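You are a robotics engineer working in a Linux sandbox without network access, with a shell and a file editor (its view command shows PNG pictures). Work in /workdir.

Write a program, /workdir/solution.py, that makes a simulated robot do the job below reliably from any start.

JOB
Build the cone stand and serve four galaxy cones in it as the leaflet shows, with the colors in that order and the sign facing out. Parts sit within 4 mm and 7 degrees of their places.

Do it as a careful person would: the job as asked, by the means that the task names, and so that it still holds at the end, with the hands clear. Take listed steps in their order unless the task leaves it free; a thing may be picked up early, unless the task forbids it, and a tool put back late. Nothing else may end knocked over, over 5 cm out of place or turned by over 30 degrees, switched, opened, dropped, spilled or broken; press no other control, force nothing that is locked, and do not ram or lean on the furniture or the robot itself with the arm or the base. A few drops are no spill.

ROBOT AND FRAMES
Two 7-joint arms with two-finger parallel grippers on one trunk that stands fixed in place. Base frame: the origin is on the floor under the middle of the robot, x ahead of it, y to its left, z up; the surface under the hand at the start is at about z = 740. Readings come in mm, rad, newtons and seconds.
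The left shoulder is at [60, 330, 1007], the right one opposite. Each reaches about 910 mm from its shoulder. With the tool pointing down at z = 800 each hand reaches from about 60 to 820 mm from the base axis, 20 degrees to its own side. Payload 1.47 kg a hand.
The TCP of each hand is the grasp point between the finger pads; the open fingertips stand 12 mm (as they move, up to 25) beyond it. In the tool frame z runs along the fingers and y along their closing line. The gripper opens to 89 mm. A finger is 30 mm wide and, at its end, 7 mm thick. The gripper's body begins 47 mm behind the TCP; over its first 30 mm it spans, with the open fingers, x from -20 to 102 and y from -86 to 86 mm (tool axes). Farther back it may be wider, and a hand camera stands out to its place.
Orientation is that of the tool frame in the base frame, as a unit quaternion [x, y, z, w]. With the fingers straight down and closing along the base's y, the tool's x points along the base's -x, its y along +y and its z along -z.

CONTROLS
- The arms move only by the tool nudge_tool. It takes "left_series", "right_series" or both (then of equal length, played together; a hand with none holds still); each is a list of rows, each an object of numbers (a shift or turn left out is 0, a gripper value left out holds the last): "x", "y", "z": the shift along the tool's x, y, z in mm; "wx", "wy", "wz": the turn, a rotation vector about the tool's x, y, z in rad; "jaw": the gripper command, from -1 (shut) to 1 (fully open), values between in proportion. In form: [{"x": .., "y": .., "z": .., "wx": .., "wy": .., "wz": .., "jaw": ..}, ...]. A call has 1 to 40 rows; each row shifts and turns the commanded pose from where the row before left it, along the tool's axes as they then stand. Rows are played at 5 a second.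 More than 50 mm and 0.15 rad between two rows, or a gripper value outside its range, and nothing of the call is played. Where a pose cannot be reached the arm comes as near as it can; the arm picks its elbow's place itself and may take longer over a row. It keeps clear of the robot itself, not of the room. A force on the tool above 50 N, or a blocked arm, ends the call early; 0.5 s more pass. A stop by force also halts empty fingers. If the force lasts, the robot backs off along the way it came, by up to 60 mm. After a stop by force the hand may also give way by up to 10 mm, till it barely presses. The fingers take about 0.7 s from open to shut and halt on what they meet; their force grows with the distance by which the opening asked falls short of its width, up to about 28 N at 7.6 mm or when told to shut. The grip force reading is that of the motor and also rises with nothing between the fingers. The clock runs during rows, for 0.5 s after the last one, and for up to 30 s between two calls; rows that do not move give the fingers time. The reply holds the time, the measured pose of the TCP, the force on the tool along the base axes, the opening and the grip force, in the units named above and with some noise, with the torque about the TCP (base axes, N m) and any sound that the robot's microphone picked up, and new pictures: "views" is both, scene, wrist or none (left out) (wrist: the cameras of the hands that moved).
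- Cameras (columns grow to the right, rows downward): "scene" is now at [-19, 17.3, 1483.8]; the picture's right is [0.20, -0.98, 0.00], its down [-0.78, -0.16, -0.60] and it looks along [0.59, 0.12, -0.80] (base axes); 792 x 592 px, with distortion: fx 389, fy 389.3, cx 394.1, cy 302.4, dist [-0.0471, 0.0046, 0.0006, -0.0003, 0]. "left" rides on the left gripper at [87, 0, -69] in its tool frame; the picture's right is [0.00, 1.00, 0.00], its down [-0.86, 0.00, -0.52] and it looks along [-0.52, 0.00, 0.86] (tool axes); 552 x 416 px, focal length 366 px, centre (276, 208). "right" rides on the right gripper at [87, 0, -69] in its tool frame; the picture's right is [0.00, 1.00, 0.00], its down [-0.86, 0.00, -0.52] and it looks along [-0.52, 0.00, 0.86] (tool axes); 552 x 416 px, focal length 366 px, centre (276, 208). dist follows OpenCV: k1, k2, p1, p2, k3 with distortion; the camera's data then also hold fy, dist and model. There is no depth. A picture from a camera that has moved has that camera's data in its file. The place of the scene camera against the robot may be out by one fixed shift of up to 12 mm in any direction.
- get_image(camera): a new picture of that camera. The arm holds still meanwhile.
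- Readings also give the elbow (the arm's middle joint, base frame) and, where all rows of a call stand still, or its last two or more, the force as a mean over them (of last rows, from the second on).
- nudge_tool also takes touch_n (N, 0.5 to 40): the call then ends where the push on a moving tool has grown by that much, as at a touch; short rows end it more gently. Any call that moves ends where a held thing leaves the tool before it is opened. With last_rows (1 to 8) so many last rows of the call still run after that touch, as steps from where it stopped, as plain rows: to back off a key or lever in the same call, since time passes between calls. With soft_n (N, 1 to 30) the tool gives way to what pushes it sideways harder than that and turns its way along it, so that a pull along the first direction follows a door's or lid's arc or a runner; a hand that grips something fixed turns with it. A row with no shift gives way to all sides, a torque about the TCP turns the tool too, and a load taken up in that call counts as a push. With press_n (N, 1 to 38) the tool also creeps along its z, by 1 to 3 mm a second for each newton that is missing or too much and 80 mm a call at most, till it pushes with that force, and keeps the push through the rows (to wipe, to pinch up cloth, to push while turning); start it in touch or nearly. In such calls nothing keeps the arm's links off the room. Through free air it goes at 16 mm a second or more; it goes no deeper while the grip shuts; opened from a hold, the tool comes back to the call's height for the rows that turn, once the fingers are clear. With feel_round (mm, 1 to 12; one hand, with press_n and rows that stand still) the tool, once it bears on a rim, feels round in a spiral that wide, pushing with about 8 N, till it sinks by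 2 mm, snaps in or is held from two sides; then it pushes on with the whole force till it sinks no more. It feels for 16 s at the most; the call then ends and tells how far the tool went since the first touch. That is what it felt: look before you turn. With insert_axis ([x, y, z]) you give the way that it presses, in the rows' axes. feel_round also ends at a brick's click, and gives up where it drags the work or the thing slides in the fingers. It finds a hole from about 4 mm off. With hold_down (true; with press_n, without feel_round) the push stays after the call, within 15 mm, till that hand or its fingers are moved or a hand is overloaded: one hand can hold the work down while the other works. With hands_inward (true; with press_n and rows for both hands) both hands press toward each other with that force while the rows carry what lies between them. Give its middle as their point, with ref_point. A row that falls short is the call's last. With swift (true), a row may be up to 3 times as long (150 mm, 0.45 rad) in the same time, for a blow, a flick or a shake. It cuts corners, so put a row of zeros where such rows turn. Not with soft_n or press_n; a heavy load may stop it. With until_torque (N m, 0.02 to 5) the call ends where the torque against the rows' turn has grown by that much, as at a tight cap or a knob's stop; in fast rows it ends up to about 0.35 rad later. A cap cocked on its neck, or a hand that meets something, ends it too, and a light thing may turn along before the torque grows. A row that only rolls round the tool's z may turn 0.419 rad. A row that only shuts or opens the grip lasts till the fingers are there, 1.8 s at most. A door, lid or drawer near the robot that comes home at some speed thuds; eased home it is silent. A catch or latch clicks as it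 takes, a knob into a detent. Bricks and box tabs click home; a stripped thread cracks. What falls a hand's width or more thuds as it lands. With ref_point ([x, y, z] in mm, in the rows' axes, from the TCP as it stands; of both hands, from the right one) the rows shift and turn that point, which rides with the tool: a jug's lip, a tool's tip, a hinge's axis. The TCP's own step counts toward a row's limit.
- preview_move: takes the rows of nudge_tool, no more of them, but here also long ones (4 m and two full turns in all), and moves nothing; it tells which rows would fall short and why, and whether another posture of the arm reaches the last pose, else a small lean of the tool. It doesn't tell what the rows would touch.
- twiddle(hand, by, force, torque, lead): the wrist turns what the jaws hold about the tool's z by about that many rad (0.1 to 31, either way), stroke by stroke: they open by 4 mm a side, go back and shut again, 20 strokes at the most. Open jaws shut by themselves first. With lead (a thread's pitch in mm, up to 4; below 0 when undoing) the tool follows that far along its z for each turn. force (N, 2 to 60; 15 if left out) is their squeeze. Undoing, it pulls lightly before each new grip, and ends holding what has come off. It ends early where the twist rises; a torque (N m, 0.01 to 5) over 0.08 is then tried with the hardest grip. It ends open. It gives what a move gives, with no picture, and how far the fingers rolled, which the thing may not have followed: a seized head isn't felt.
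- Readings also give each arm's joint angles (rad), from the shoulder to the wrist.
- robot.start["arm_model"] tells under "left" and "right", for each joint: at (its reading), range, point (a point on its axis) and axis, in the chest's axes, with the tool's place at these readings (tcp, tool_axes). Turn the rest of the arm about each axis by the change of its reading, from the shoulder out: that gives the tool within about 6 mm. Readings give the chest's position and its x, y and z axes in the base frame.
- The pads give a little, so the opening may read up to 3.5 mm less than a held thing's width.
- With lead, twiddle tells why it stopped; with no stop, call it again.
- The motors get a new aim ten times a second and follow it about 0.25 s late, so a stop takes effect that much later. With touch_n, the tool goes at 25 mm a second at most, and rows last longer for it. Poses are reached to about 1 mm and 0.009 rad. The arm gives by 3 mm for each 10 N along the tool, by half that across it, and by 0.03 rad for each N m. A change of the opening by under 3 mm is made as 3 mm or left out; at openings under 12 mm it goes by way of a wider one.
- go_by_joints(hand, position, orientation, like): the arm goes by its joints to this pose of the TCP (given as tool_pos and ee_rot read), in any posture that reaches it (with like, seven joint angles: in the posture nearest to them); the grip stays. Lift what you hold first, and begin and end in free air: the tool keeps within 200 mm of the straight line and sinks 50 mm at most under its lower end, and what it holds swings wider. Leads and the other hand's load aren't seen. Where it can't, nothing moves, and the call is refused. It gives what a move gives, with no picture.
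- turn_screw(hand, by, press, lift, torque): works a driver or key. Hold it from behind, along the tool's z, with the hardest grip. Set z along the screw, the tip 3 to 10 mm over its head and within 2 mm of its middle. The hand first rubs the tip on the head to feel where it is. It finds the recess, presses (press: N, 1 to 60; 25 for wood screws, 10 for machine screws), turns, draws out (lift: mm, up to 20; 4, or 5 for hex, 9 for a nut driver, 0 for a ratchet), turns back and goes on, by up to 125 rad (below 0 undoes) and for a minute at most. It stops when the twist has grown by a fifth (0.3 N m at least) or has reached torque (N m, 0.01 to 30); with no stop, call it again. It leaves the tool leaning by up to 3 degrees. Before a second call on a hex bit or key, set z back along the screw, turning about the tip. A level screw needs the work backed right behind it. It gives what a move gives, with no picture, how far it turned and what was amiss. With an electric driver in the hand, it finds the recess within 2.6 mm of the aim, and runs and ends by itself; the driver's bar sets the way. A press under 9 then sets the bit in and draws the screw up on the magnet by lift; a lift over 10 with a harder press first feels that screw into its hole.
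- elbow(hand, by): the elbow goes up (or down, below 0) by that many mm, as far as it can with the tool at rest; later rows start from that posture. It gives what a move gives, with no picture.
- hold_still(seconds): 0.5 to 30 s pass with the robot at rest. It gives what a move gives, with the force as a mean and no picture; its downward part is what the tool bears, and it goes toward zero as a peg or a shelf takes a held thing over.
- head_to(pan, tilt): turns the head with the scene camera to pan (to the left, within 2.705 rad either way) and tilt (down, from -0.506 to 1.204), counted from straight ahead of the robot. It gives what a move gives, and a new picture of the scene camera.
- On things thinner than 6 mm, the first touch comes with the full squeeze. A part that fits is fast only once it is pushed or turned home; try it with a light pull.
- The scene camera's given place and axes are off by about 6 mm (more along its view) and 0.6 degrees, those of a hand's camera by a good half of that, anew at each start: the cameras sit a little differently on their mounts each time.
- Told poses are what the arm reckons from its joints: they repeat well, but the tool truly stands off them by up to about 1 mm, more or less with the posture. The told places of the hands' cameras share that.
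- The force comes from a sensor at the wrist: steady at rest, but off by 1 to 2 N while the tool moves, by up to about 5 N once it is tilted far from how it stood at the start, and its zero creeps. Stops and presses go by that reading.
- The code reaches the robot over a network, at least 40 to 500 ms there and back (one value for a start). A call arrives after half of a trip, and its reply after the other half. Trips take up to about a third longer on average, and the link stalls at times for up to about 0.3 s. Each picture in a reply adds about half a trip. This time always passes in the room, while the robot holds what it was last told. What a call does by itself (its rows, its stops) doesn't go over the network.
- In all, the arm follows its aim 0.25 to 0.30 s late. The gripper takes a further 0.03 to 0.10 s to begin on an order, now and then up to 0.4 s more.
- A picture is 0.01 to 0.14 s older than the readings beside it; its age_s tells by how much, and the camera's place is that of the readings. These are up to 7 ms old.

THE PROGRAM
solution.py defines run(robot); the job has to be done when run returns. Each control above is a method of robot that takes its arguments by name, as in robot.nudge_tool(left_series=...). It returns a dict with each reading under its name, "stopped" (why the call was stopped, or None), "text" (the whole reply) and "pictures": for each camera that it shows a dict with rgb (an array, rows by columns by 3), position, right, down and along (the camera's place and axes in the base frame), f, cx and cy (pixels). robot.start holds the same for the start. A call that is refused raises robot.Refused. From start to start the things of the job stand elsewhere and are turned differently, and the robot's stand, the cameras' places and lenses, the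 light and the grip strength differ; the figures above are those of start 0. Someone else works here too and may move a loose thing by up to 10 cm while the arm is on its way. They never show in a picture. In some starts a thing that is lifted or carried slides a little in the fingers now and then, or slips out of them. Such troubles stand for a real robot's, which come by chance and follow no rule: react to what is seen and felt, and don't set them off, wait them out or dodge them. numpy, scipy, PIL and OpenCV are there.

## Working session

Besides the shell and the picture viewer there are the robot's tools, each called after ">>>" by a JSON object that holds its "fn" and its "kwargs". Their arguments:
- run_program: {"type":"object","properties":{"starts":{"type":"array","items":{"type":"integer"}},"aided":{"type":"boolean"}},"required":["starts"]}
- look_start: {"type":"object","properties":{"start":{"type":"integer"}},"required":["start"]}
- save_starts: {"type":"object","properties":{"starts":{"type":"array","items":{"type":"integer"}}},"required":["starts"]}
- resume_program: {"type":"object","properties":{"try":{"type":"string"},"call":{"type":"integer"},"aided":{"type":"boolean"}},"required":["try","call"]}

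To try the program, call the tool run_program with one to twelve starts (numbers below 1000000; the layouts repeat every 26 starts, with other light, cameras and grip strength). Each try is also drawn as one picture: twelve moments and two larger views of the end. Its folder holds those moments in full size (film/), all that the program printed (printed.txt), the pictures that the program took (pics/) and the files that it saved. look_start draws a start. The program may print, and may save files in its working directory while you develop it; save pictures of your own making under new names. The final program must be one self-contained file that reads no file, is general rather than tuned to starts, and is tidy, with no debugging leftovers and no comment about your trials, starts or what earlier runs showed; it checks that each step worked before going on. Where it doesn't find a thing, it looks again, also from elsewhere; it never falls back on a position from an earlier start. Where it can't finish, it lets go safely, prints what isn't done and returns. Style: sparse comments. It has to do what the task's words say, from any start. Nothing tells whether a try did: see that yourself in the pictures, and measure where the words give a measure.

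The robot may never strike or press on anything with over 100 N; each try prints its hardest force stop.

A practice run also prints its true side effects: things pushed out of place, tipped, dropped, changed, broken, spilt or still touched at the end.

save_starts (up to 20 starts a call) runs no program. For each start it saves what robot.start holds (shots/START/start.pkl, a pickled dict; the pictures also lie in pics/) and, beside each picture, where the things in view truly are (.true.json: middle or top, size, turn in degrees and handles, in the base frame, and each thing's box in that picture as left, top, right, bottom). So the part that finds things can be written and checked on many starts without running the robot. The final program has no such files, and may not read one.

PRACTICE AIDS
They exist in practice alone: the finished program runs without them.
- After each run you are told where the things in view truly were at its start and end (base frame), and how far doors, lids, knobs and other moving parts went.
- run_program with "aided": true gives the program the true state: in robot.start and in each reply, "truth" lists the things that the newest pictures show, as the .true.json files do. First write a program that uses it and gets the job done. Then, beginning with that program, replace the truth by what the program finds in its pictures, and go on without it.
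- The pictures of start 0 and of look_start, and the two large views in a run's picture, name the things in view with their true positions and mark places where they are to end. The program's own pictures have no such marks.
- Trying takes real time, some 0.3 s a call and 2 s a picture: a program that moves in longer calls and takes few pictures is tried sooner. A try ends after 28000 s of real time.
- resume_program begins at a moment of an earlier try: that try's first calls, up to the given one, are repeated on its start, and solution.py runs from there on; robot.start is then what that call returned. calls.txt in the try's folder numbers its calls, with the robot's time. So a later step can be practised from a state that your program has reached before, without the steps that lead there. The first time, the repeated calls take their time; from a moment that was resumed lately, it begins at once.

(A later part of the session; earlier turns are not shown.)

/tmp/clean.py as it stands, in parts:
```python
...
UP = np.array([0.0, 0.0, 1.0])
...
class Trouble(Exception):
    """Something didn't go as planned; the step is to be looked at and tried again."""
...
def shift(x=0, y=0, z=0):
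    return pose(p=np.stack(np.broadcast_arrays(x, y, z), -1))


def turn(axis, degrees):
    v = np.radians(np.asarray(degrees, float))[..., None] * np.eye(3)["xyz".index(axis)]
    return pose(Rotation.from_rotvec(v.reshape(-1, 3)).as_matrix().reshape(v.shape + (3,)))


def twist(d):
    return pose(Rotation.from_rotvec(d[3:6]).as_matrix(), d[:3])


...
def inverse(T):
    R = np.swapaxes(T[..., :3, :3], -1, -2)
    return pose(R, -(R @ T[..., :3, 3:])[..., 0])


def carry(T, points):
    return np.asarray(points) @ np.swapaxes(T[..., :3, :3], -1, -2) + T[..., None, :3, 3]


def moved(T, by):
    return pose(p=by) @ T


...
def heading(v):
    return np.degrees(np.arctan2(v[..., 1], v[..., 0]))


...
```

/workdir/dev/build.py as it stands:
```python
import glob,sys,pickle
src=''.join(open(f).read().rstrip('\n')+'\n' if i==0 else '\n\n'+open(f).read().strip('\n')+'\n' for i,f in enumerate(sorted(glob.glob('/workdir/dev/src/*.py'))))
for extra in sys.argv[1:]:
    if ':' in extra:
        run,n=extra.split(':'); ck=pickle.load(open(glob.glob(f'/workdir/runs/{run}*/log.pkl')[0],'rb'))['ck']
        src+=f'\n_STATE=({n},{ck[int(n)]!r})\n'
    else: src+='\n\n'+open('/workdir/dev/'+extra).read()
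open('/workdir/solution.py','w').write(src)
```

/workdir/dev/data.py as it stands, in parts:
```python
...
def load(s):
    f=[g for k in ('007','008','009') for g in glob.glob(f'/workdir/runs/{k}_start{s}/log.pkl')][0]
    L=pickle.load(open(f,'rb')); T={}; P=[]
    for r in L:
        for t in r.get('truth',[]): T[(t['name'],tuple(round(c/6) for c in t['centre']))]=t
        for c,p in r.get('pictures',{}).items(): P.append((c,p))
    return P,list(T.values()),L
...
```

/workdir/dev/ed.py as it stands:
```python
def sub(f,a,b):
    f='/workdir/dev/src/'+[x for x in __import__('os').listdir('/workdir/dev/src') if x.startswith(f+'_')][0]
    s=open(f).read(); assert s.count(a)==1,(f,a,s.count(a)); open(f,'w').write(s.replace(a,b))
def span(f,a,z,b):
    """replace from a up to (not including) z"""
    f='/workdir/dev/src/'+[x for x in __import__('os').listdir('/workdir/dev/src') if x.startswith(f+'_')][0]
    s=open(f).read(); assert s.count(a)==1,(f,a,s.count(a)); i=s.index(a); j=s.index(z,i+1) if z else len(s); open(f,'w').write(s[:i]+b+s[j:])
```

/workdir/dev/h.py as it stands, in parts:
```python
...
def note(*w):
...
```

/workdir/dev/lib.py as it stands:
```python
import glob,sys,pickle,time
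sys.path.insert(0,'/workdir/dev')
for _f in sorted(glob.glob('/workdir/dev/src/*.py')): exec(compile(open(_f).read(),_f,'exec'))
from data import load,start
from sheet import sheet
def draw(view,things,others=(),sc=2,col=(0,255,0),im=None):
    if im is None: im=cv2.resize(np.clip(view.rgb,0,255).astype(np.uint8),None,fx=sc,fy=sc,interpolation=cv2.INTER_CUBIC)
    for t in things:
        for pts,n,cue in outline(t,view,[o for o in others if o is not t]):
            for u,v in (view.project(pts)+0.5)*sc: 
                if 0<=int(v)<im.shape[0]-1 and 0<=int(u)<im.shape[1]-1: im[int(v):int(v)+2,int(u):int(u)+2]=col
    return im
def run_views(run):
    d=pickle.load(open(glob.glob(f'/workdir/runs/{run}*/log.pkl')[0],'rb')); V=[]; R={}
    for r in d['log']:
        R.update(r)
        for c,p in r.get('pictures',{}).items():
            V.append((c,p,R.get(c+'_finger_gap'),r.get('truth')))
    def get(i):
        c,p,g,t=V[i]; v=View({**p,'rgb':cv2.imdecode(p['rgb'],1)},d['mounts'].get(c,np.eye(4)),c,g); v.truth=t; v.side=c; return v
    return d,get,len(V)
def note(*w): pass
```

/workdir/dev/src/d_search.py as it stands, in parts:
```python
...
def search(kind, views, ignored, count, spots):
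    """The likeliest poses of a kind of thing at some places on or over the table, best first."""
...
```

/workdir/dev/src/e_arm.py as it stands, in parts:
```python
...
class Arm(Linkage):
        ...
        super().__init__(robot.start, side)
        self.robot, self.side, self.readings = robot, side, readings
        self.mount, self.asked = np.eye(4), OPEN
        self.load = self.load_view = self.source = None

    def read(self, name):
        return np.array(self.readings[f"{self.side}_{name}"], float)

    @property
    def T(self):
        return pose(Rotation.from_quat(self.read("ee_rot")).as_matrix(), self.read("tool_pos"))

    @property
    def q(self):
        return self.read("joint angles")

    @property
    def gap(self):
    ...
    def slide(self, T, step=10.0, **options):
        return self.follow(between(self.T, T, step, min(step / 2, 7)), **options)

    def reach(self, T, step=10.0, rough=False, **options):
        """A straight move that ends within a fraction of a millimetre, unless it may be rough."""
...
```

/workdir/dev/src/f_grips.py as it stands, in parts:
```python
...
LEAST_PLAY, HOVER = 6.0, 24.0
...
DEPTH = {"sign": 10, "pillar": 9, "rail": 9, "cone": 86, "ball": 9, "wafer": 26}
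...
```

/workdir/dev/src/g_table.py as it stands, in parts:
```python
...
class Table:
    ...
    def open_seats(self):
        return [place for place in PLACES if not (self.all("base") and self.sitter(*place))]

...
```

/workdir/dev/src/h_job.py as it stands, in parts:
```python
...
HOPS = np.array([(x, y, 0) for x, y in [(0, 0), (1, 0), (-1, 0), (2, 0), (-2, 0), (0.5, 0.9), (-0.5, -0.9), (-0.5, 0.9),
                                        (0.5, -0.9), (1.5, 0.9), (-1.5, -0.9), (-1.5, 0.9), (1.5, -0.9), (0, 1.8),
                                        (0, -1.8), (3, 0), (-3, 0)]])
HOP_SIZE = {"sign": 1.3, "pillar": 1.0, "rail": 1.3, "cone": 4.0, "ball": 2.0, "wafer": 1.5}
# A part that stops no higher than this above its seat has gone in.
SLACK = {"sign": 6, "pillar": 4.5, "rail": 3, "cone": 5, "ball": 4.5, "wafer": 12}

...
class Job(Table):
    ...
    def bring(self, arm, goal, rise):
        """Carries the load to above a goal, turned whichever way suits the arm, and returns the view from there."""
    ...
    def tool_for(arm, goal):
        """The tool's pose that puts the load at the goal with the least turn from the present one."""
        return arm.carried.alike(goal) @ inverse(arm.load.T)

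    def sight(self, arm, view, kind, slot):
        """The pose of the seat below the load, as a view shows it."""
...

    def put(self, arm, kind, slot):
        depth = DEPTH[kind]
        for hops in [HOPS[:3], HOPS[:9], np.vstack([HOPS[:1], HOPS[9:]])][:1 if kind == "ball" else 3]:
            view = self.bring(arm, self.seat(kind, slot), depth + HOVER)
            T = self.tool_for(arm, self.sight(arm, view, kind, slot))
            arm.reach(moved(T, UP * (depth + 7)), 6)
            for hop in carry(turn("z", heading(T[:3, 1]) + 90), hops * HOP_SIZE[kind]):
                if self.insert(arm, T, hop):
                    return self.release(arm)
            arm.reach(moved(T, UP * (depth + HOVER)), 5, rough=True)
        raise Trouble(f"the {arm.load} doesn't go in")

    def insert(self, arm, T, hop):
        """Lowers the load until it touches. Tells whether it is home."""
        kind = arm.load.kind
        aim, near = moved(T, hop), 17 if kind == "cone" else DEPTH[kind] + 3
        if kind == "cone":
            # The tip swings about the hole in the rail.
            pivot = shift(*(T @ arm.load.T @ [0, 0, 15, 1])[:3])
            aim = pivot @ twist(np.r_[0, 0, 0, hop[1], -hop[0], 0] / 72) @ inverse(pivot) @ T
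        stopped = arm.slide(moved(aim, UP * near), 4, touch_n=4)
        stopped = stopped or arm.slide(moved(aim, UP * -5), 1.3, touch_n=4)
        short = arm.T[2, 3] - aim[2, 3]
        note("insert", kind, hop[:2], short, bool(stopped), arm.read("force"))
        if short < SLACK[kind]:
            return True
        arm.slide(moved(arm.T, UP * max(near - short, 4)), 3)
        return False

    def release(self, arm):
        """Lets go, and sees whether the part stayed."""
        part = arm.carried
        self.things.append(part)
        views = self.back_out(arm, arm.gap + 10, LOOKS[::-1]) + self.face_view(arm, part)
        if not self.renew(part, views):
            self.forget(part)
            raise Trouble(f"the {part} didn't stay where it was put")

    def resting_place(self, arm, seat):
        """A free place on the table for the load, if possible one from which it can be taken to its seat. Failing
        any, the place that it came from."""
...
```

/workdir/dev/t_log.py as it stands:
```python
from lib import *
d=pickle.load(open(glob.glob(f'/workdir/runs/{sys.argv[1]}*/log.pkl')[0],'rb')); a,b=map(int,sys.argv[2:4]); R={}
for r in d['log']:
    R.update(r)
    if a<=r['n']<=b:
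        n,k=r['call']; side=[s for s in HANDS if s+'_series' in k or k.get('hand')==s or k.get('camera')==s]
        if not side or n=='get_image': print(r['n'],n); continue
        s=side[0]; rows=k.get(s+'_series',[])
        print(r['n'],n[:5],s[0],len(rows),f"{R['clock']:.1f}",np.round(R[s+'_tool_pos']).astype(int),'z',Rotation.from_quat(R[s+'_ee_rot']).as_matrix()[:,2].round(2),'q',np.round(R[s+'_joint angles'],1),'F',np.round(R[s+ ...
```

>>> {"fn": "run_program", "kwargs": {"starts": [341,313,318,321,332], "aided": true}}

```text
start 341: the program ran to its end; ended at 1411 s after 792 calls; force stops 0; side effects: none; picture: runs/051_start341/film.png
truly, at the start (base frame, mm): cone stand base middle [467.0, 156.0, 749.0], turned 153.0 degrees; galaxy sign middle [797.0, -115.0, 772.0], turned -90.0 degrees; stand pillar middle [702.0, -209.0, 782.0], turned 55.0 degrees; stand pillar middle [683.0, 152.0, 782.0], turned 85.0 degrees; holed rail middle [651.0, 471.0, 764.0], turned 0.0 degrees; waffle cone middle [581.0, 330.0, 754.0], turned 90.0 degrees; blue ice cream ball middle [645.0, -77.0, 771.0], turned -124.0 degrees; wafer roll middle [616.0, -148.0, 783.0], turned -90.0 degrees; waffle cone middle [378.0, 550.0, 754.0], turned -8.0 degrees; pink ice cream ball middle [345.0, -50.0, 762.0], turned 94.0 degrees; wafer roll middle [652.0, -148.0, 783.0], turned -90.0 degrees; waffle cone middle [881.0, 496.0, 754.0], turned 21.0 degrees; black ice cream ball middle [702.0, 56.0, 762.0], turned -72.0 degrees; wafer roll middle [688.0, -148.0, 783.0], turned -90.0 degrees; waffle cone middle [717.0, 645.0, 757.0], turned -145.0 degrees; purple ice cream ball middle [431.0, -128.0, 762.0], turned 60.0 degrees
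truly, at the end (base frame, mm): cone stand base middle [467.0, 156.0, 749.0], turned 153.0 degrees; galaxy sign middle [487.0, 193.0, 774.0], turned 153.0 degrees; stand pillar middle [329.0, 211.0, 791.0], turned 107.0 degrees; stand pillar middle [592.0, 76.0, 791.0], turned 78.0 degrees; holed rail middle [461.0, 143.0, 828.0], turned -27.0 degrees; waffle cone middle [490.0, 128.0, 806.0], turned 142.0 degrees; blue ice cream ball middle [554.0, 98.0, 877.0], turned -106.0 degrees; wafer roll middle [554.0, 98.0, 912.0], turned -77.0 degrees; waffle cone middle [553.0, 97.0, 805.0], turned 139.0 degrees; pink ice cream ball middle [488.0, 126.0, 877.0], turned -148.0 degrees; wafer roll middle [488.0, 126.0, 912.0], turned -62.0 degrees; waffle cone middle [369.0, 190.0, 806.0], turned 48.0 degrees; black ice cream ball middle [432.0, 156.0, 877.0], turned 151.0 degrees; wafer roll middle [432.0, 154.0, 912.0], turned -52.0 degrees; waffle cone middle [430.0, 158.0, 805.0], turned -39.0 degrees; purple ice cream ball middle [367.0, 188.0, 877.0], turned 58.0 degrees
the cone has to be taken another way
the cone is no longer in the left hand
The stand is built and the four cones are served.

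start 313: the program ran to its end; ended at 1162 s after 766 calls; force stops 0; side effects: none; picture: runs/051_start313/film.png
truly, at the start (base frame, mm): cone stand base middle [545.0, 71.0, 749.0], turned 2.0 degrees; galaxy sign middle [797.0, -115.0, 772.0], turned -90.0 degrees; stand pillar middle [616.0, 189.0, 782.0], turned -87.0 degrees; stand pillar middle [350.0, -128.0, 782.0], turned -39.0 degrees; holed rail middle [623.0, 481.0, 764.0], turned -2.0 degrees; waffle cone middle [580.0, 335.0, 754.0], turned 179.0 degrees; blue ice cream ball middle [711.0, -70.0, 771.0], turned 153.0 degrees; wafer roll middle [616.0, -148.0, 783.0], turned -90.0 degrees; waffle cone middle [682.0, 232.0, 754.0], turned -4.0 degrees; pink ice cream ball middle [542.0, 245.0, 762.0], turned 168.0 degrees; wafer roll middle [652.0, -148.0, 783.0], turned -90.0 degrees; waffle cone middle [718.0, 342.0, 754.0], turned -157.0 degrees; black ice cream ball middle [682.0, -208.0, 762.0], turned -70.0 degrees; wafer roll middle [688.0, -148.0, 783.0], turned -90.0 degrees; waffle cone middle [885.0, 520.0, 754.0], turned 165.0 degrees; purple ice cream ball middle [596.0, -60.0, 771.0], turned 120.0 degrees
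truly, at the end (base frame, mm): cone stand base middle [545.0, 71.0, 749.0], turned 2.0 degrees; galaxy sign middle [547.0, 29.0, 774.0], turned 2.0 degrees; stand pillar middle [693.0, 90.0, 791.0], turned -105.0 degrees; stand pillar middle [397.0, 81.0, 791.0], turned -27.0 degrees; holed rail middle [545.0, 85.0, 828.0], turned 2.0 degrees; waffle cone middle [443.0, 83.0, 805.0], turned -70.0 degrees; blue ice cream ball middle [442.0, 86.0, 877.0], turned 76.0 degrees; wafer roll middle [442.0, 87.0, 912.0], turned -58.0 degrees; waffle cone middle [511.0, 85.0, 806.0], turned -44.0 degrees; pink ice cream ball middle [510.0, 88.0, 877.0], turned 50.0 degrees; wafer roll middle [509.0, 90.0, 912.0], turned -63.0 degrees; waffle cone middle [580.0, 86.0, 805.0], turned 116.0 degrees; black ice cream ball middle [581.0, 85.0, 877.0], turned -9.0 degrees; wafer roll middle [583.0, 85.0, 912.0], turned -54.0 degrees; waffle cone middle [647.0, 88.0, 806.0], turned -134.0 degrees; purple ice cream ball middle [645.0, 84.0, 877.0], turned 171.0 degrees
the black ball is no longer where it was
The stand is built and the four cones are served.

start 318: the program ran to its end; ended at 1593 s after 983 calls; force stops 0; side effects: none; picture: runs/051_start318/film.png
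truly, at the start (base frame, mm): cone stand base middle [511.0, 140.0, 749.0], turned -40.0 degrees; galaxy sign middle [866.0, -238.0, 772.0], turned -94.0 degrees; stand pillar middle [494.0, -145.0, 782.0], turned -151.0 degrees; stand pillar middle [692.0, -58.0, 782.0], turned -83.0 degrees; holed rail middle [701.0, 371.0, 764.0], turned 0.0 degrees; waffle cone middle [384.0, 441.0, 754.0], turned 23.0 degrees; blue ice cream ball middle [405.0, -247.0, 762.0], turned 23.0 degrees; wafer roll middle [683.0, -257.0, 783.0], turned -94.0 degrees; waffle cone middle [734.0, 252.0, 754.0], turned 20.0 degrees; pink ice cream ball middle [503.0, -73.0, 762.0], turned 178.0 degrees; wafer roll middle [719.0, -260.0, 783.0], turned -94.0 degrees; waffle cone middle [704.0, 516.0, 764.0], turned 164.0 degrees; black ice cream ball middle [588.0, -83.0, 762.0], turned -89.0 degrees; wafer roll middle [755.0, -263.0, 783.0], turned -94.0 degrees; waffle cone middle [897.0, 490.0, 757.0], turned 64.0 degrees; purple ice cream ball middle [611.0, -199.0, 771.0], turned 139.0 degrees
truly, at the end (base frame, mm): cone stand base middle [511.0, 140.0, 749.0], turned -40.0 degrees; galaxy sign middle [483.0, 109.0, 774.0], turned -40.0 degrees; stand pillar middle [407.0, 246.0, 791.0], turned 146.0 degrees; stand pillar middle [633.0, 56.0, 791.0], turned -74.0 degrees; holed rail middle [520.0, 150.0, 828.0], turned -40.0 degrees; waffle cone middle [442.0, 216.0, 805.0], turned -6.0 degrees; blue ice cream ball middle [444.0, 215.0, 877.0], turned 88.0 degrees; wafer roll middle [445.0, 217.0, 912.0], turned -35.0 degrees; waffle cone middle [545.0, 129.0, 805.0], turned 150.0 degrees; pink ice cream ball middle [490.0, 173.0, 877.0], turned -134.0 degrees; wafer roll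 middle [488.0, 172.0, 912.0], turned -75.0 degrees; waffle cone middle [493.0, 172.0, 806.0], turned -173.0 degrees; black ice cream ball middle [545.0, 131.0, 877.0], turned 71.0 degrees; wafer roll middle [544.0, 130.0, 912.0], turned -55.0 degrees; waffle cone middle [598.0, 84.0, 806.0], turned 125.0 degrees; purple ice cream ball middle [598.0, 80.0, 877.0], turned 83.0 degrees
the pillar has swung in the hand
the pillar has swung in the hand
the black ball is no longer in the left hand
The stand is built and the four cones are served.

start 321: the program ran to its end; ended at 1400 s after 762 calls; force stops 0; side effects: none; picture: runs/051_start321/film.png
truly, at the start (base frame, mm): cone stand base middle [531.0, 202.0, 749.0], turned -173.0 degrees; galaxy sign middle [797.0, -215.0, 772.0], turned -90.0 degrees; stand pillar middle [603.0, -308.0, 782.0], turned 77.0 degrees; stand pillar middle [895.0, -259.0, 782.0], turned -136.0 degrees; holed rail middle [651.0, 371.0, 764.0], turned 0.0 degrees; waffle cone middle [362.0, 465.0, 754.0], turned -22.0 degrees; blue ice cream ball middle [688.0, -105.0, 766.0], turned 158.0 degrees; wafer roll middle [616.0, -248.0, 783.0], turned -90.0 degrees; waffle cone middle [523.0, 542.0, 754.0], turned 91.0 degrees; pink ice cream ball middle [451.0, 60.0, 762.0], turned -128.0 degrees; wafer roll middle [652.0, -248.0, 783.0], turned -90.0 degrees; waffle cone middle [900.0, 493.0, 754.0], turned 20.0 degrees; black ice cream ball middle [696.0, 61.0, 762.0], turned 169.0 degrees; wafer roll middle [688.0, -248.0, 783.0], turned -90.0 degrees; waffle cone middle [705.0, 555.0, 754.0], turned -45.0 degrees; purple ice cream ball middle [403.0, -197.0, 762.0], turned 49.0 degrees
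truly, at the end (base frame, mm): cone stand base middle [531.0, 202.0, 749.0], turned -173.0 degrees; galaxy sign middle [525.0, 244.0, 774.0], turned -173.0 degrees; stand pillar middle [386.0, 171.0, 791.0], turned -109.0 degrees; holed rail middle [533.0, 189.0, 828.0], turned 7.0 degrees; waffle cone middle [634.0, 201.0, 806.0], turned 158.0 degrees; blue ice cream ball middle [636.0, 204.0, 877.0], turned 159.0 degrees; wafer roll middle [637.0, 205.0, 912.0], turned -113.0 degrees; waffle cone middle [566.0, 193.0, 805.0], turned -174.0 degrees; pink ice cream ball middle [564.0, 194.0, 877.0], turned 154.0 degrees; wafer roll middle [565.0, 195.0, 912.0], turned -33.0 degrees; waffle cone middle [431.0, 176.0, 805.0], turned 62.0 degrees; black ice cream ball middle [501.0, 186.0, 877.0], turned 156.0 degrees; wafer roll middle [503.0, 187.0, 912.0], turned -48.0 degrees; waffle cone middle [499.0, 185.0, 805.0], turned 12.0 degrees; purple ice cream ball middle [430.0, 178.0, 877.0], turned 25.0 degrees; wafer roll middle [430.0, 179.0, 912.0], turned -46.0 degrees
The stand is built and the four cones are served.

start 332: the program ran to its end; ended at 1509 s after 926 calls; force stops 0; side effects: none; picture: runs/051_start332/film.png
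truly, at the start (base frame, mm): cone stand base middle [475.0, 172.0, 749.0], turned -153.0 degrees; galaxy sign middle [797.0, -215.0, 772.0], turned -90.0 degrees; stand pillar middle [386.0, -276.0, 782.0], turned -56.0 degrees; stand pillar middle [557.0, -5.0, 782.0], turned -132.0 degrees; holed rail middle [651.0, 371.0, 764.0], turned 0.0 degrees; waffle cone middle [707.0, 559.0, 754.0], turned 77.0 degrees; blue ice cream ball middle [526.0, -109.0, 767.0], turned -172.0 degrees; wafer roll middle [616.0, -248.0, 783.0], turned -90.0 degrees; waffle cone middle [401.0, 373.0, 754.0], turned -171.0 degrees; pink ice cream ball middle [620.0, -32.0, 762.0], turned -10.0 degrees; wafer roll middle [652.0, -248.0, 783.0], turned -90.0 degrees; waffle cone middle [479.0, 552.0, 754.0], turned 86.0 degrees; black ice cream ball middle [876.0, -237.0, 762.0], turned -90.0 degrees; wafer roll middle [688.0, -248.0, 783.0], turned -90.0 degrees; waffle cone middle [873.0, 442.0, 754.0], turned -175.0 degrees; purple ice cream ball middle [435.0, -54.0, 762.0], turned 133.0 degrees
truly, at the end (base frame, mm): cone stand base middle [475.0, 172.0, 749.0], turned -153.0 degrees; galaxy sign middle [456.0, 210.0, 774.0], turned -153.0 degrees; stand pillar middle [350.0, 93.0, 791.0], turned -104.0 degrees; holed rail middle [482.0, 160.0, 828.0], turned 27.0 degrees; waffle cone middle [452.0, 145.0, 806.0], turned 41.0 degrees; blue ice cream ball middle [574.0, 209.0, 877.0], turned -144.0 degrees; wafer roll middle [576.0, 210.0, 912.0], turned -28.0 degrees; waffle cone middle [573.0, 207.0, 806.0], turned 157.0 degrees; pink ice cream ball middle [514.0, 179.0, 877.0], turned -30.0 degrees; wafer roll middle [515.0, 181.0, 912.0], turned -33.0 degrees; waffle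 cone middle [512.0, 176.0, 806.0], turned 173.0 degrees; black ice cream ball middle [452.0, 149.0, 877.0], turned -19.0 degrees; wafer roll middle [452.0, 151.0, 912.0], turned -55.0 degrees; waffle cone middle [391.0, 113.0, 806.0], turned 12.0 degrees; purple ice cream ball middle [390.0, 109.0, 877.0], turned 160.0 degrees; wafer roll middle [391.0, 108.0, 912.0], turned -44.0 degrees
the sign is no longer in the right hand
the pillar didn't stay where it was put
the black ball is no longer in the right hand
The stand is built and the four cones are served.
```

```bash
cd /workdir/dev; export OMP_NUM_THREADS=1 OPENBLAS_NUM_THREADS=1; grep -v "check\|seek" ../runs/050_start389/notes.txt | awk -F'[][ ]' '$2>=190 && $2<=440' | cut -c1-150 | grep -v step | head -60; python3 t_log.py 050_start389 252 260 | cut -c1-200; echo; grep -B7 -A3 "swung" ../runs/051_start318/notes.txt | cut -c1-150
```

```text
[195 p40 392s] renew topping board [702.0, -50.2, 740.0] d[-0.3, -0.2, -0.0] 0.0deg 0.93
[195 p40 392s] plan pillar@[457, 131, 783] 0 True 1.28 left 21.95
[202 p41 410s] renew pillar [456.8, 131.2, 782.8] d[-0.1, -0.1, 0.0] 0.8deg 0.96 err[0.8, -0.8, 0.8] tilt0.7/0
[207 p42 416s] renew pillar [456.9, 131.3, 782.3] d[0.1, 0.1, -0.4] 0.3deg 0.94 err[0.9, -0.7, 0.3] tilt0.4/0
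[211 p42 423s] gripped pillar@[457, 131, 782] 28.30 0 21.70 21.95
[217 p44 431s] still pillar [458.1, 131.6, 847.1] d[0,0,0] 0.0deg 1.0 err[1.1, -0.4, 0.1] tilt0.4/1
[220 p45 437s] weigh pillar [769.1, 252.6, 820.0] d[-0.2, 0.0, -4.8] 2.3deg 0.58 err[1.1, 0.6, -5.0] tilt2.3/1
[220 p45 437s] stand base [621.4, 285.1, 749.6] d[-0.7, -0.0, 0.0] 0.0deg 0.96 193 err[0.4, 0.1, 0.6] tilt0.2/0
[223 p45 444s] insert pillar [0.0, 0.0] 4.00 True [0.1, -0.1, 0.7]
[230 p47 454s] tumble pillar [726.1, 263.0, 764.4] d[-39.6, 8.2, -27.1] 61.8deg 0.77 err[-1.9, 0.0, -4.6] tilt61.8/90
[230 p47 454s] renew pillar [726.1, 263.0, 764.4] d[-41.0, 8.7, -31.0] 61.5deg 0.74 err[-1.9, 0.0, -4.6] tilt61.8/90
[230 p47 454s] plan pillar@[706, 170, 782] 0 True 1.05 left 21.95
[237 p48 471s] renew pillar [705.7, 170.4, 781.5] d[0.1, 0.2, -0.6] 0.3deg 0.91 err[0.7, 0.4, -0.5] tilt0.5/0
[242 p49 477s] renew pillar [705.8, 170.3, 782.2] d[0.2, -0.1, 0.8] 0.2deg 0.91 err[0.8, 0.3, 0.2] tilt0.3/0
[246 p49 484s] gripped pillar@[706, 170, 782] 27.90 0 21.70 21.95
[252 p51 492s] still pillar [707.4, 170.5, 848.2] d[0,0,0] 0.0deg 1.0 err[1.4, -0.5, -0.8] tilt0.2/0
[255 p52 496s] still pillar [768.0, 254.9, 824.0] d[0,0,0] 0.0deg 1.0 err[2.0, -0.1, -1.0] tilt0.5/1
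[255 p52 496s] stand base [621.5, 284.9, 749.6] d[0.1, -0.2, 0.0] 0.0deg 0.94 199 err[0.5, -0.1, 0.6] tilt0.2/0
[258 p52 500s] trouble the left hand fell short by 5 mm
[258 p52 500s] rest 1.58
[264 p53 512s] weigh pillar [420.9, -59.2, 799.6] d[-0.4, -0.5, -6.2] 1.4deg 0.68 err[0.9, -0.2, -7.4] tilt1.6/4
[273 p55 527s] renew pillar [420.1, -61.1, 781.4] d[0.4, -1.4, 2.2] 0.5deg 0.93 err[0.1, -0.1, -0.6] tilt0.2/0
[286 p58 548s] plan pillar@[420, -61, 781] 0 True 1.19 left 21.95
[293 p59 565s] renew pillar [420.1, -61.0, 781.5] d[-0.1, 0.0, 0.2] 0.3deg 0.89 err[0.1, -0.0, -0.5] tilt0.5/0
[298 p60 571s] renew pillar [420.2, -61.1, 781.3] d[0.1, -0.1, -0.3] 0.3deg 0.91 err[0.2, -0.1, -0.7] tilt0.2/0
[300 p60 576s] gripped pillar@[420, -61, 781] 27.30 0 21.70 21.95
[306 p62 583s] still pillar [420.7, -59.8, 845.7] d[0,0,0] 0.0deg 1.0 err[0.7, 0.2, -1.3] tilt0.3/1
[307 p62 587s] trouble the pillar is no longer in the left hand
[317 p65 608s] tumble pillar [583.9, 218.8, 751.1] d[0.0, -0.0, -0.0] 0.0deg 0.97 err[-0.1, -0.2, 0.1] tilt89.9/90
[317 p65 608s] tumble pillar [558.4, 230.8, 752.3] d[8.6, -3.2, 1.6] 13.6deg 0.38 err?
[317 p65 608s] tumble pillar [583.8, 218.8, 751.1] d[-31.8, -17.3, -42.8] 89.8deg 0.97 err[-0.2, -0.2, 0.1] tilt90.0/90
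[317 p65 608s] plan pillar@[584, 219, 751]^[-0.99, 0.13, 0.0] 0 False 21.33 left 20.73
[324 p66 649s] renew pillar [584.3, 219.4, 751.3] d[0.5, 0.7, 0.1] 0.1deg 0.89 err[0.3, 0.4, 0.3] tilt89.9/90
[329 p67 655s] renew pillar [584.3, 219.3, 751.5] d[0.0, -0.1, 0.2] 0.5deg 0.84 err[0.3, 0.3, 0.5] tilt89.5/90
[335 p67 665s] low -0.47
[336 p67 667s] gripped pillar@[584, 219, 751]^[-0.99, 0.13, 0.01] 27.80 0 20.70 20.73
[342 p69 674s] still pillar [585.9, 220.2, 814.0] d[0,0,0] 0.0deg 1.0 err[1.9, 1.2, -0.0] tilt89.7/90
[342 p69 674s] rest 11.72
[346 p70 687s] weigh pillar [421.1, -60.0, 774.8] d[-0.4, 0.1, -0.1] 0.6deg 0.65 err[-0.9, -0.0, -0.2] tilt89.5/91
[355 p72 701s] renew pillar [421.5, -59.7, 751.3] d[1.6, 0.3, -0.4] 0.3deg 0.84 err[0.5, 0.3, 0.3] tilt90.2/90
[355 p72 701s] plan pillar@[422, -60, 751]^[1.0, -0.0, -0.0] 0 True 11.47 left 21.95
[362 p73 713s] renew pillar [421.3, -59.8, 751.3] d[-0.2, -0.1, 0.0] 0.1deg 0.79 err[0.3, 0.2, 0.3] tilt90.3/90
[367 p74 719s] renew pillar [421.1, -59.9, 751.6] d[-0.2, -0.0, 0.3] 0.6deg 0.80 err[0.1, 0.1, 0.6] tilt90.8/90
[371 p74 726s] gripped pillar@[421, -60, 752]^[1.0, -0.0, -0.01] 28.10 0 21.70 21.95
[377 p76 734s] still pillar [420.3, -60.5, 813.3] d[0,0,0] 0.0deg 1.0 err[0.3, -0.5, 0.3] tilt90.7/90
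[380 p77 741s] weigh pillar [767.9, 255.2, 823.0] d[-0.0, -0.0, -0.1] 0.2deg 0.76 err[-0.1, 0.2, 0.0] tilt0.6/1
[380 p77 741s] stand base [621.3, 285.3, 749.6] d[0.1, -0.1, 0.0] 0.0deg 0.63 19 err[0.3, 0.3, 0.6] tilt0.2/0
[385 p77 748s] insert pillar [0.0, 0.0] 8.47 True [0.1, 0.3, 0.9]
[388 p77 753s] insert pillar [1.0, 0.2] 8.37 True [0.0, 0.1, 1.0]
[391 p77 758s] insert pillar [-1.0, -0.2] 6.67 True [-0.5, -0.1, 0.2]
[396 p78 764s] still pillar [767.8, 255.2, 824.2] d[0,0,0] 0.0deg 1.0 err[0.8, 0.2, 0.2] tilt0.4/1
[396 p78 764s] stand base [621.6, 285.2, 749.6] d[0.4, -0.2, -0.0] 0.0deg 1.00 17 err[0.6, 0.2, 0.6] tilt0.2/0
[399 p78 769s] insert pillar [0.0, 0.0] 7.17 True [-0.2, 0.2, 0.1]
[402 p78 774s] insert pillar [1.0, 0.2] 8.27 True [0.1, 0.3, 0.9]
[405 p78 779s] insert pillar [-1.0, -0.2] -0.33 True [0.2, 0.3, 1.2]
[412 p80 789s] renew pillar [767.3, 254.8, 792.0] d[1.5, 0.7, 0.9] 0.2deg 0.77 err[1.3, -0.2, 1.0] tilt0.5/0
[423 p83 837s] shove pillar@[726, 263, 764]^[-0.87, 0.14, 0.47] 6.53 [-0.5, -0.9, 0.0] 110 False
cpu 231
252 get_image
253 nudge l 7 494.6 [765 255 856] z [ 0.26 -0.04 -0.96] q [ 0.2  0.8 -0.1  1.4  0.1  0.8 -0.1] F [0 0 0] g 21.7 
254 hold_still
255 get_image
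256 nudge l 3 497.8 [767 253 845] z [ 0.27 -0.04 -0.96] q [ 0.2  0.8 -0.1  1.4  0.1  0.7 -0.1] F [2 0 6] g 21.7 
257 nudge l 2 499.2 [766 254 844] z [ 0.26 -0.03 -0.96] q [ 0.2  0.8 -0.1  1.4  0.1  0.7 -0.1] F [ 1 -1 11] g 21.7 
258 nudge l 1 500.2 [767 255 844] z [ 0.26 -0.04 -0.96] q [ 0.2  0.8 -0.1  1.4  0.1  0.7 -0.1] F [ 2 -1 16] g 21.7 
259 nudge l 21 507.7 [415 -56 827] z [-0.07 -0.25 -0.96] q [ 0.4  0.3  0.4  2.1  0.2  0.6 -1.2] F [0 0 0] g 21.7 
260 nudge l 2 508.9 [420 -58 837] z [-0.04 -0.25 -0.97] q [ 0.4  0.3  0.4  2.1  0.2  0.6 -1.1] F [0 0 0] g 21.7 

[192 p38 323s] insert pillar [-1.0, 1.7] 13.52 True [0.2, -0.3, 1.2]
[195 p38 327s] insert pillar [1.0, -1.7] 13.72 True [-0.3, -0.4, 1.0]
[198 p38 331s] insert pillar [-1.0, -0.0] 13.52 True [0.3, -0.6, 1.1]
[201 p38 335s] insert pillar [1.0, 0.0] 13.32 True [-0.1, -0.5, 1.1]
[204 p38 339s] insert pillar [-0.5, -0.9] 13.22 True [0.0, -0.6, 1.2]
[207 p38 343s] insert pillar [0.5, 0.9] 12.82 True [-0.1, -0.2, 1.0]
[212 p39 348s] weigh pillar [399.1, 259.5, 811.8] d[-8.2, 14.5, -12.2] 24.3deg 0.44 err[-5.9, 17.5, -8.2] tilt24.7/6
[212 p39 348s] trouble the pillar has swung in the hand
[212 p39 348s] step 
[212 p39 348s] rest 0.69
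[215 p40 357s] weigh pillar [330.9, -115.0, 808.9] d[-29.3, -24.6, 2.5] 33.8deg 0.37 err?
[215 p40 357s] trouble the pillar has swung in the hand
[215 p40 357s] step 
[215 p40 357s] rest 0.66
[218 p41 366s] weigh pillar [358.3, -90.9, 806.4] d[-1.7, -0.6, 0.2] 2.1deg 0.35 err?
```

```bash
cd /workdir/dev; cat > /tmp/s6.py <<'EOF'
import glob,re,collections
out=collections.defaultdict(list); W=collections.defaultdict(list)
for f in sorted(glob.glob('/workdir/runs/04[1-9]*/notes.txt')+glob.glob('/workdir/runs/05*/notes.txt')+glob.glob('/workdir/runs/03[5-9]*/notes.txt')):
    L=open(f).read().splitlines(); seq=[]
    for i,l in enumerate(L):
        m=re.search(r'insert (\w+) \[.*?\] (\S+)',l)
        if m: seq.append(float(m[2])); kind=m[1]; continue
        if seq and re.search(r'\] (renew|trouble)',l):
            z=re.search(r'renew .*? \[\S+ \S+ (\S+)\]',l)
            out[kind].append((f.split('/')[-2][-7:],seq,z and float(z[1]))); seq=[]
        m=re.search(r'weigh (?:\w+ )?(\w+) \[.*?\] d\[(.*?)\] (\S+)deg (\S+) err\[(.*?)\] tilt(\S+)/(\d+)',l)
        if m: W[m[1]].append((f.split('/')[-2][-7:],l.split()[0],eval(m[2]),float(m[3]),float(m[4]),eval(m[5]),m[6],m[7]))
for k in ('pillar','sign','rail'):
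    print(k,len(out[k]),'first try',sum(len(s)==1 for _,s,_ in out[k]))
    for n,s,z in out[k]:
        if len(s)>1 or abs(s[-1])>2.5: print('  ',n,[round(x) for x in s[:-1]],s[-1],z)
for k in W:
    print(k,len(W[k]),'bad z',sum(abs(w[5][2])>3.5 for w in W[k]))
for w in W['pillar']:
    if abs(w[2][2])>2.5 or abs(w[5][2])>2.5: print(w)
EOF
python3 /tmp/s6.py
```

```text
pillar 123 first try 73
   start30 [5, 7] -1.66 790.8
   start35 [] 3.22 791.6
   start35 [8, 8, 8, 8, 7, 8, 9, 9, 8, 8, 7, 8, 8, 9, 8, 8, 8, 9, 8, 9] 8.43 None
   start35 [7, 7, 7, 7, 7, 7, 7, 7, 7, 7, 7, 7, 7, 7, 7, 8, 7, 7, 8, 8] 8.0 None
   start35 [6, 6, 6, 6, 6, 6, 7, 6, 6, 6, 6, 6, 6, 6, 6, 6, 8, 6, 6, 7] 7.38 None
   start35 [6, 7, 6, 6, 6, 6, 7, 6, 6, 6, 6, 6, 6, 6, 6, 7, 7, 6, 6, 7] 7.1 None
   start35 [7, 7, 6, 6, 7, 6, 8, 6, 6, 6, 6, 6, 7, 7, 8, 8, 8, 7, 8, 7] 7.66 None
   start35 [7, 7, 7, 7, 7, 7, 8, 7, 7, 7, 7, 7, 7, 8, 7, 7, 8, 7, 7, 8] 8.01 None
   start35 [6, 6, 6, 6, 6, 6, 7, 6, 7, 6, 6, 7, 6, 7, 7, 7, 7, 7, 7, 8] 7.48 None
   start35 [7, 7, 7, 7, 7, 7, 7, 7, 7, 7, 7, 7, 7, 7, 8, 7, 7, 7, 8, 8] 7.96 None
   start35 [6, 6, 6, 6, 7, 6, 7, 6, 6, 6, 6, 6, 6, 6, 6, 7, 7, 6, 6, 7] 7.02 None
   start35 [7, 7, 7, 7, 7, 7, 7, 8, 7, 7, 7, 7, 7, 7, 7, 8, 7, 8, 7, 8] 7.96 None
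   start35 [7, 7, 6, 6, 7, 6, 7, 6, 6, 6, 7, 7, 6, 7, 7, 8, 8, 6, 6, 7] 7.4 None
   start35 [7, 7, 7, 7, 8, 7, 8, 7, 7, 7, 7, 7, 7, 7, 8, 7, 7, 7, 7, 8] 8.29 None
   start35 [7, 6, 6, 6, 6, 6, 7, 7, 6, 6, 7, 7, 6, 8, 6, 7, 7, 7, 6, 7] 7.33 None
   start35 [7, 8, 7, 7, 7, 7, 7, 7, 7, 7, 7, 7, 7, 7, 7, 8, 8, 7, 8, 8] 7.78 None
   start35 [7, 8, 7, 7, 7, 7, 8, 7, 7, 7, 7, 7, 7, 8, 7, 7, 8, 7, 7, 8] 8.06 None
   start35 [6, 6, 6, 6, 6, 6, 7, 6, 6, 6, 6, 6, 6, 7, 6, 6, 6, 7, 6, 7] 6.99 None
   start35 [6, 6, 6, 6, 6, 6, 7, 6, 6, 6, 6, 6, 6, 6, 7, 6, 7, 6, 6, 7] 7.07 None
   start35 [7, 6, 6, 7, 7, 6, 7, 7, 7, 7, 6, 6, 7, 6, 6, 6, 7, 6, 6, 8] 7.32 None
   start35 [7, 8, 7, 7, 8, 7, 8, 7, 7, 7, 7, 7, 7, 7, 7, 8, 7, 7, 8, 8] 7.93 None
   start35 [7, 8, 7, 7, 8, 7, 8, 7, 7, 7, 7, 8, 7, 7, 7, 7, 8, 7, 7, 8] 7.73 None
   start35 [6, 6, 6, 6, 6, 6, 7, 6, 6, 6, 6, 6, 6, 6, 6, 6, 6, 6, 7, 7] 6.96 None
   start35 [8, 8, 7, 7, 8, 7, 8, 7, 7, 7, 7, 7, 7, 8, 7, 8, 9, 7, 9, 8] 8.53 None
   start35 [6, 7, 6, 6, 6, 6, 7, 6, 6, 6, 6, 7, 6, 6, 7, 6, 7, 6, 7, 7] 6.78 None
   start35 [6, 8, 6, 6, 7, 6, 7, 6, 6, 6, 6, 6, 6, 7, 6, 7, 8, 6, 7, 7] 7.66 None
   start35 [7, 8, 7, 7, 8, 7, 8, 7, 8, 7, 8, 7, 7, 8, 7, 7, 7, 8, 7, 8] 7.92 None
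   start35 [6, 6, 6, 5, 6, 5, 7, 6, 6, 6, 6, 7, 5, 6, 6, 6, 6, 5, 6, 7] 6.39 None
   start35 [6, 7, 6, 6, 7, 6, 7, 6, 6, 6, 6, 6, 6, 6, 7, 6, 6, 6, 7, 6] 6.79 None
   start35 [7, 7, 7, 7, 7, 7, 8, 7, 7, 7, 7, 7, 7, 8, 8, 7, 8, 7, 8, 8] 7.9 None
   start35 [7, 7, 7, 6, 8, 6, 7, 6, 6, 6, 7, 6, 6, 8, 6, 8, 7, 7, 7, 8] 7.7 None
   start35 [7, 7, 7, 7, 7, 7, 7, 8, 7, 7, 7, 7, 7, 8, 8, 8, 7, 7, 8, 7] 7.9 None
   start35 [6, 6, 6, 6, 6, 6, 7, 6, 6, 6, 6, 6, 6, 8, 6, 6, 7, 7, 7, 7] 6.42 None
   start35 [6, 6, 7, 7, 6, 6, 8, 7, 6, 6, 6, 7, 7, 7, 8, 7, 8, 7, 6, 8] 7.42 None
   tart150 [] 3.77 791.8
   tart150 [8, 8] 0.76 791.5
   tart223 [9, 10] 1.67 792.0
   tart219 [9] -0.01 791.5
   tart260 [7, 7] -0.79 790.8
   tart260 [6, 8] -0.37 791.9
   tart261 [9, 8, 6] -0.39 790.8
   tart264 [6] -0.44 790.8
   tart272 [9, 8] 0.69 790.6
   tart276 [5, 6] -1.65 791.3
   tart276 [7] 0.97 791.4
   tart291 [10] 1.42 791.6
   tart293 [7] -0.79 791.3
   tart327 [6, 6, 6, 5, 6, 6, 6, 6, 6] 4.0 790.8
   tart335 [7, 7, 8] -0.32 791.2
   tart389 [] 4.0 764.4
   tart389 [8, 8, 7, 7, 8] -0.33 792.0
   tart318 [14, 14, 14, 14, 14, 14, 14, 14, 14, 13, 13] 12.82 None
   tart318 [6, 8, 8, 8, 8, 8, 8, 6, 6, 7] -1.48 791.3
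sign 51 first try 40
   start30 [4, 12, 3, 3, 3, 10, 12, 10, 3, 9, 3, 3, 12, 13, 13, 12] 4.24 774.2
   start44 [] -3.03 774.5
   start35 [7, 9] 0.81 774.7
   tart150 [10, 9, 11, 9] 2.58 774.6
   tart151 [] -2.92 774.7
   tart211 [12] 2.29 774.2
   tart223 [] 5.96 775.0
   tart230 [] -4.93 773.4
   tart219 [8] -0.19 774.9
   tart231 [] 3.04 774.6
   tart256 [] -3.0 775.1
   tart264 [8, 9] -0.38 774.3
   tart276 [] 5.13 773.9
   tart279 [] 5.41 770.2
   tart284 [] 2.96 774.6
   tart337 [6, 7] 5.07 774.4
   tart363 [8, 8, 7, 8, 8, 6, 8] -2.19 774.4
   tart327 [] 5.01 779.5
   tart341 [] 5.83 774.9
   tart389 [8, 8] -2.1 774.0
   tart318 [9, 10, 10] 0.19 774.3
   tart321 [9, 11] 2.54 772.3
rail 41 first try 34
   tart139 [5, 9, 4, 4, 4, 4, 5] -0.44 828.1
   tart221 [8, 8, 4, 4, 8, 4, 8, 4, 3, 3] -1.3 828.3
   tart260 [9, 9, 4, 5, 9, 5, 9, 4] 0.52 827.7
   tart261 [4, 4, 4] 0.36 828.4
   tart276 [5, 5] -0.12 828.4
   tart293 [3, 3] -1.09 827.6
   tart335 [5] 0.06 827.6
sign 72 bad z 11
rail 57 bad z 0
cone 60 bad z 1
pillar 28 bad z 6
ball 18 bad z 0
wafer 12 bad z 0
('start35', '[482', (1.1, -0.1, -3.2), 0.7, 0.79, (2.3, -0.8, -4.8), '0.5', '179')
('tart293', '[147', (-1.7, -2.6, -28.5), 3.8, 0.6, (-1.4, -2.0, -8.9), '3.3', '1')
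('tart327', '[228', (0.5, -0.5, -1.5), 0.7, 0.91, (-1.5, -0.9, -2.9), '0.7', '1')
('tart389', '[220', (-0.2, 0.0, -4.8), 2.3, 0.58, (1.1, 0.6, -5.0), '2.3', '1')
('tart389', '[264', (-0.4, -0.5, -6.2), 1.4, 0.68, (0.9, -0.2, -7.4), '1.6', '4')
('tart318', '[161', (0.2, 0.1, -25.3), 3.3, 0.61, (0.5, 0.3, 6.1), '3.4', '0')
('tart318', '[212', (-8.2, 14.5, -12.2), 24.3, 0.44, (-5.9, 17.5, -8.2), '24.7', '6')
```

```bash
cd /workdir/dev; export OMP_NUM_THREADS=1 OPENBLAS_NUM_THREADS=1; cp -r src src_bak12; cat > /tmp/e1.py <<'EOF'
import sys
sys.path.insert(0,'/workdir/dev')
from ed import *
span('h', '''    def put(self, arm, kind, slot):''', '''    def release(self, arm):''', '''    def put(self, arm, kind, slot):
        depth = DEPTH[kind]
        for hops in [HOPS[:3], HOPS[:9], np.vstack([HOPS[:1], HOPS[9:]])][:1 if kind == "ball" else 3]:
            view = self.bring(arm, self.seat(kind, slot), depth + HOVER)
            seat = self.sight(arm, view, kind, slot)
            if kind in ("sign", "pillar"):
                self.gauge(arm, seat)
            T = self.tool_for(arm, seat)
            arm.reach(moved(T, UP * (depth + 7)), 6)
            for hop in carry(turn("z", heading(T[:3, 1]) + 90), hops * HOP_SIZE[kind]):
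                if self.insert(arm, T, hop):
                    return self.release(arm)
            arm.reach(moved(T, UP * (depth + HOVER)), 5, rough=True)
        raise Trouble(f"the {arm.load} doesn't go in")

    def gauge(self, arm, seat):
        """Touches the base beside the seat with the load, to learn how far down that reaches."""
        depth, T = DEPTH[arm.load.kind], self.tool_for(arm, seat)
        aim = moved(T, T[:3, 1] * [7, 7, 0] * -np.sign(T[0, 1] + 1e-6))
        arm.reach(moved(aim, UP * (depth + HOVER)), 6, rough=True)
        error = arm.touch_down(aim, depth + 7) - depth
        note("gauge", arm.load.kind, error)
        arm.load.T = inverse(arm.T) @ moved(arm.carried.T, UP * -error)
        arm.slide(moved(arm.T, UP * 7), 3.5)

    def insert(self, arm, T, hop):
        """Lowers the load until it touches. Tells whether it is home."""
        kind = arm.load.kind
        aim, near = moved(T, hop), 17 if kind == "cone" else DEPTH[kind] + 3
        if kind == "cone":
            # The tip swings about the hole in the rail.
            pivot = shift(*(T @ arm.load.T @ [0, 0, 15, 1])[:3])
            aim = pivot @ twist(np.r_[0, 0, 0, hop[1], -hop[0], 0] / 72) @ inverse(pivot) @ T
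        short = arm.touch_down(aim, near)
        note("insert", kind, hop[:2], short, arm.read("force"))
        if short < SLACK[kind]:
            return True
        arm.slide(moved(arm.T, UP * max(near - short, 4)), 3)
        return False

''')
sub('e', '''    @property
    def carried(self):''', '''    def touch_down(self, T, near):
        """Goes down to just below a pose, slowly from a height above it. Returns how far above it the hand stopped."""
        if not self.slide(moved(T, UP * near), 4, touch_n=4):
            self.slide(moved(T, UP * -5), 1.3, touch_n=4)
        return self.T[2, 3] - T[2, 3]

    @property
    def carried(self):''')
sub('h', '''SLACK = {"sign": 6, "pillar": 4.5,''', '''SLACK = {"sign": 4, "pillar": 4,''')
EOF
python3 /tmp/e1.py; cat > x2.py <<'EOF'
_adv=Job.advance
def adv(s):
    if len(s.open_seats())<=13: raise SystemExit
    _adv(s)
def build(s,_b=Job.build):
    Job.advance=adv
    try: _b(s)
    except SystemExit: pass
Job.build=build
EOF
python3 build.py h.py x2.py
```

```text
(no output)
```

```bash
cd /workdir/dev; export OMP_NUM_THREADS=1 OPENBLAS_NUM_THREADS=1; python3 build.py h.py; python3 -c "import ast;ast.parse(open('/workdir/solution.py').read())"
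```

```text
(no output)
```

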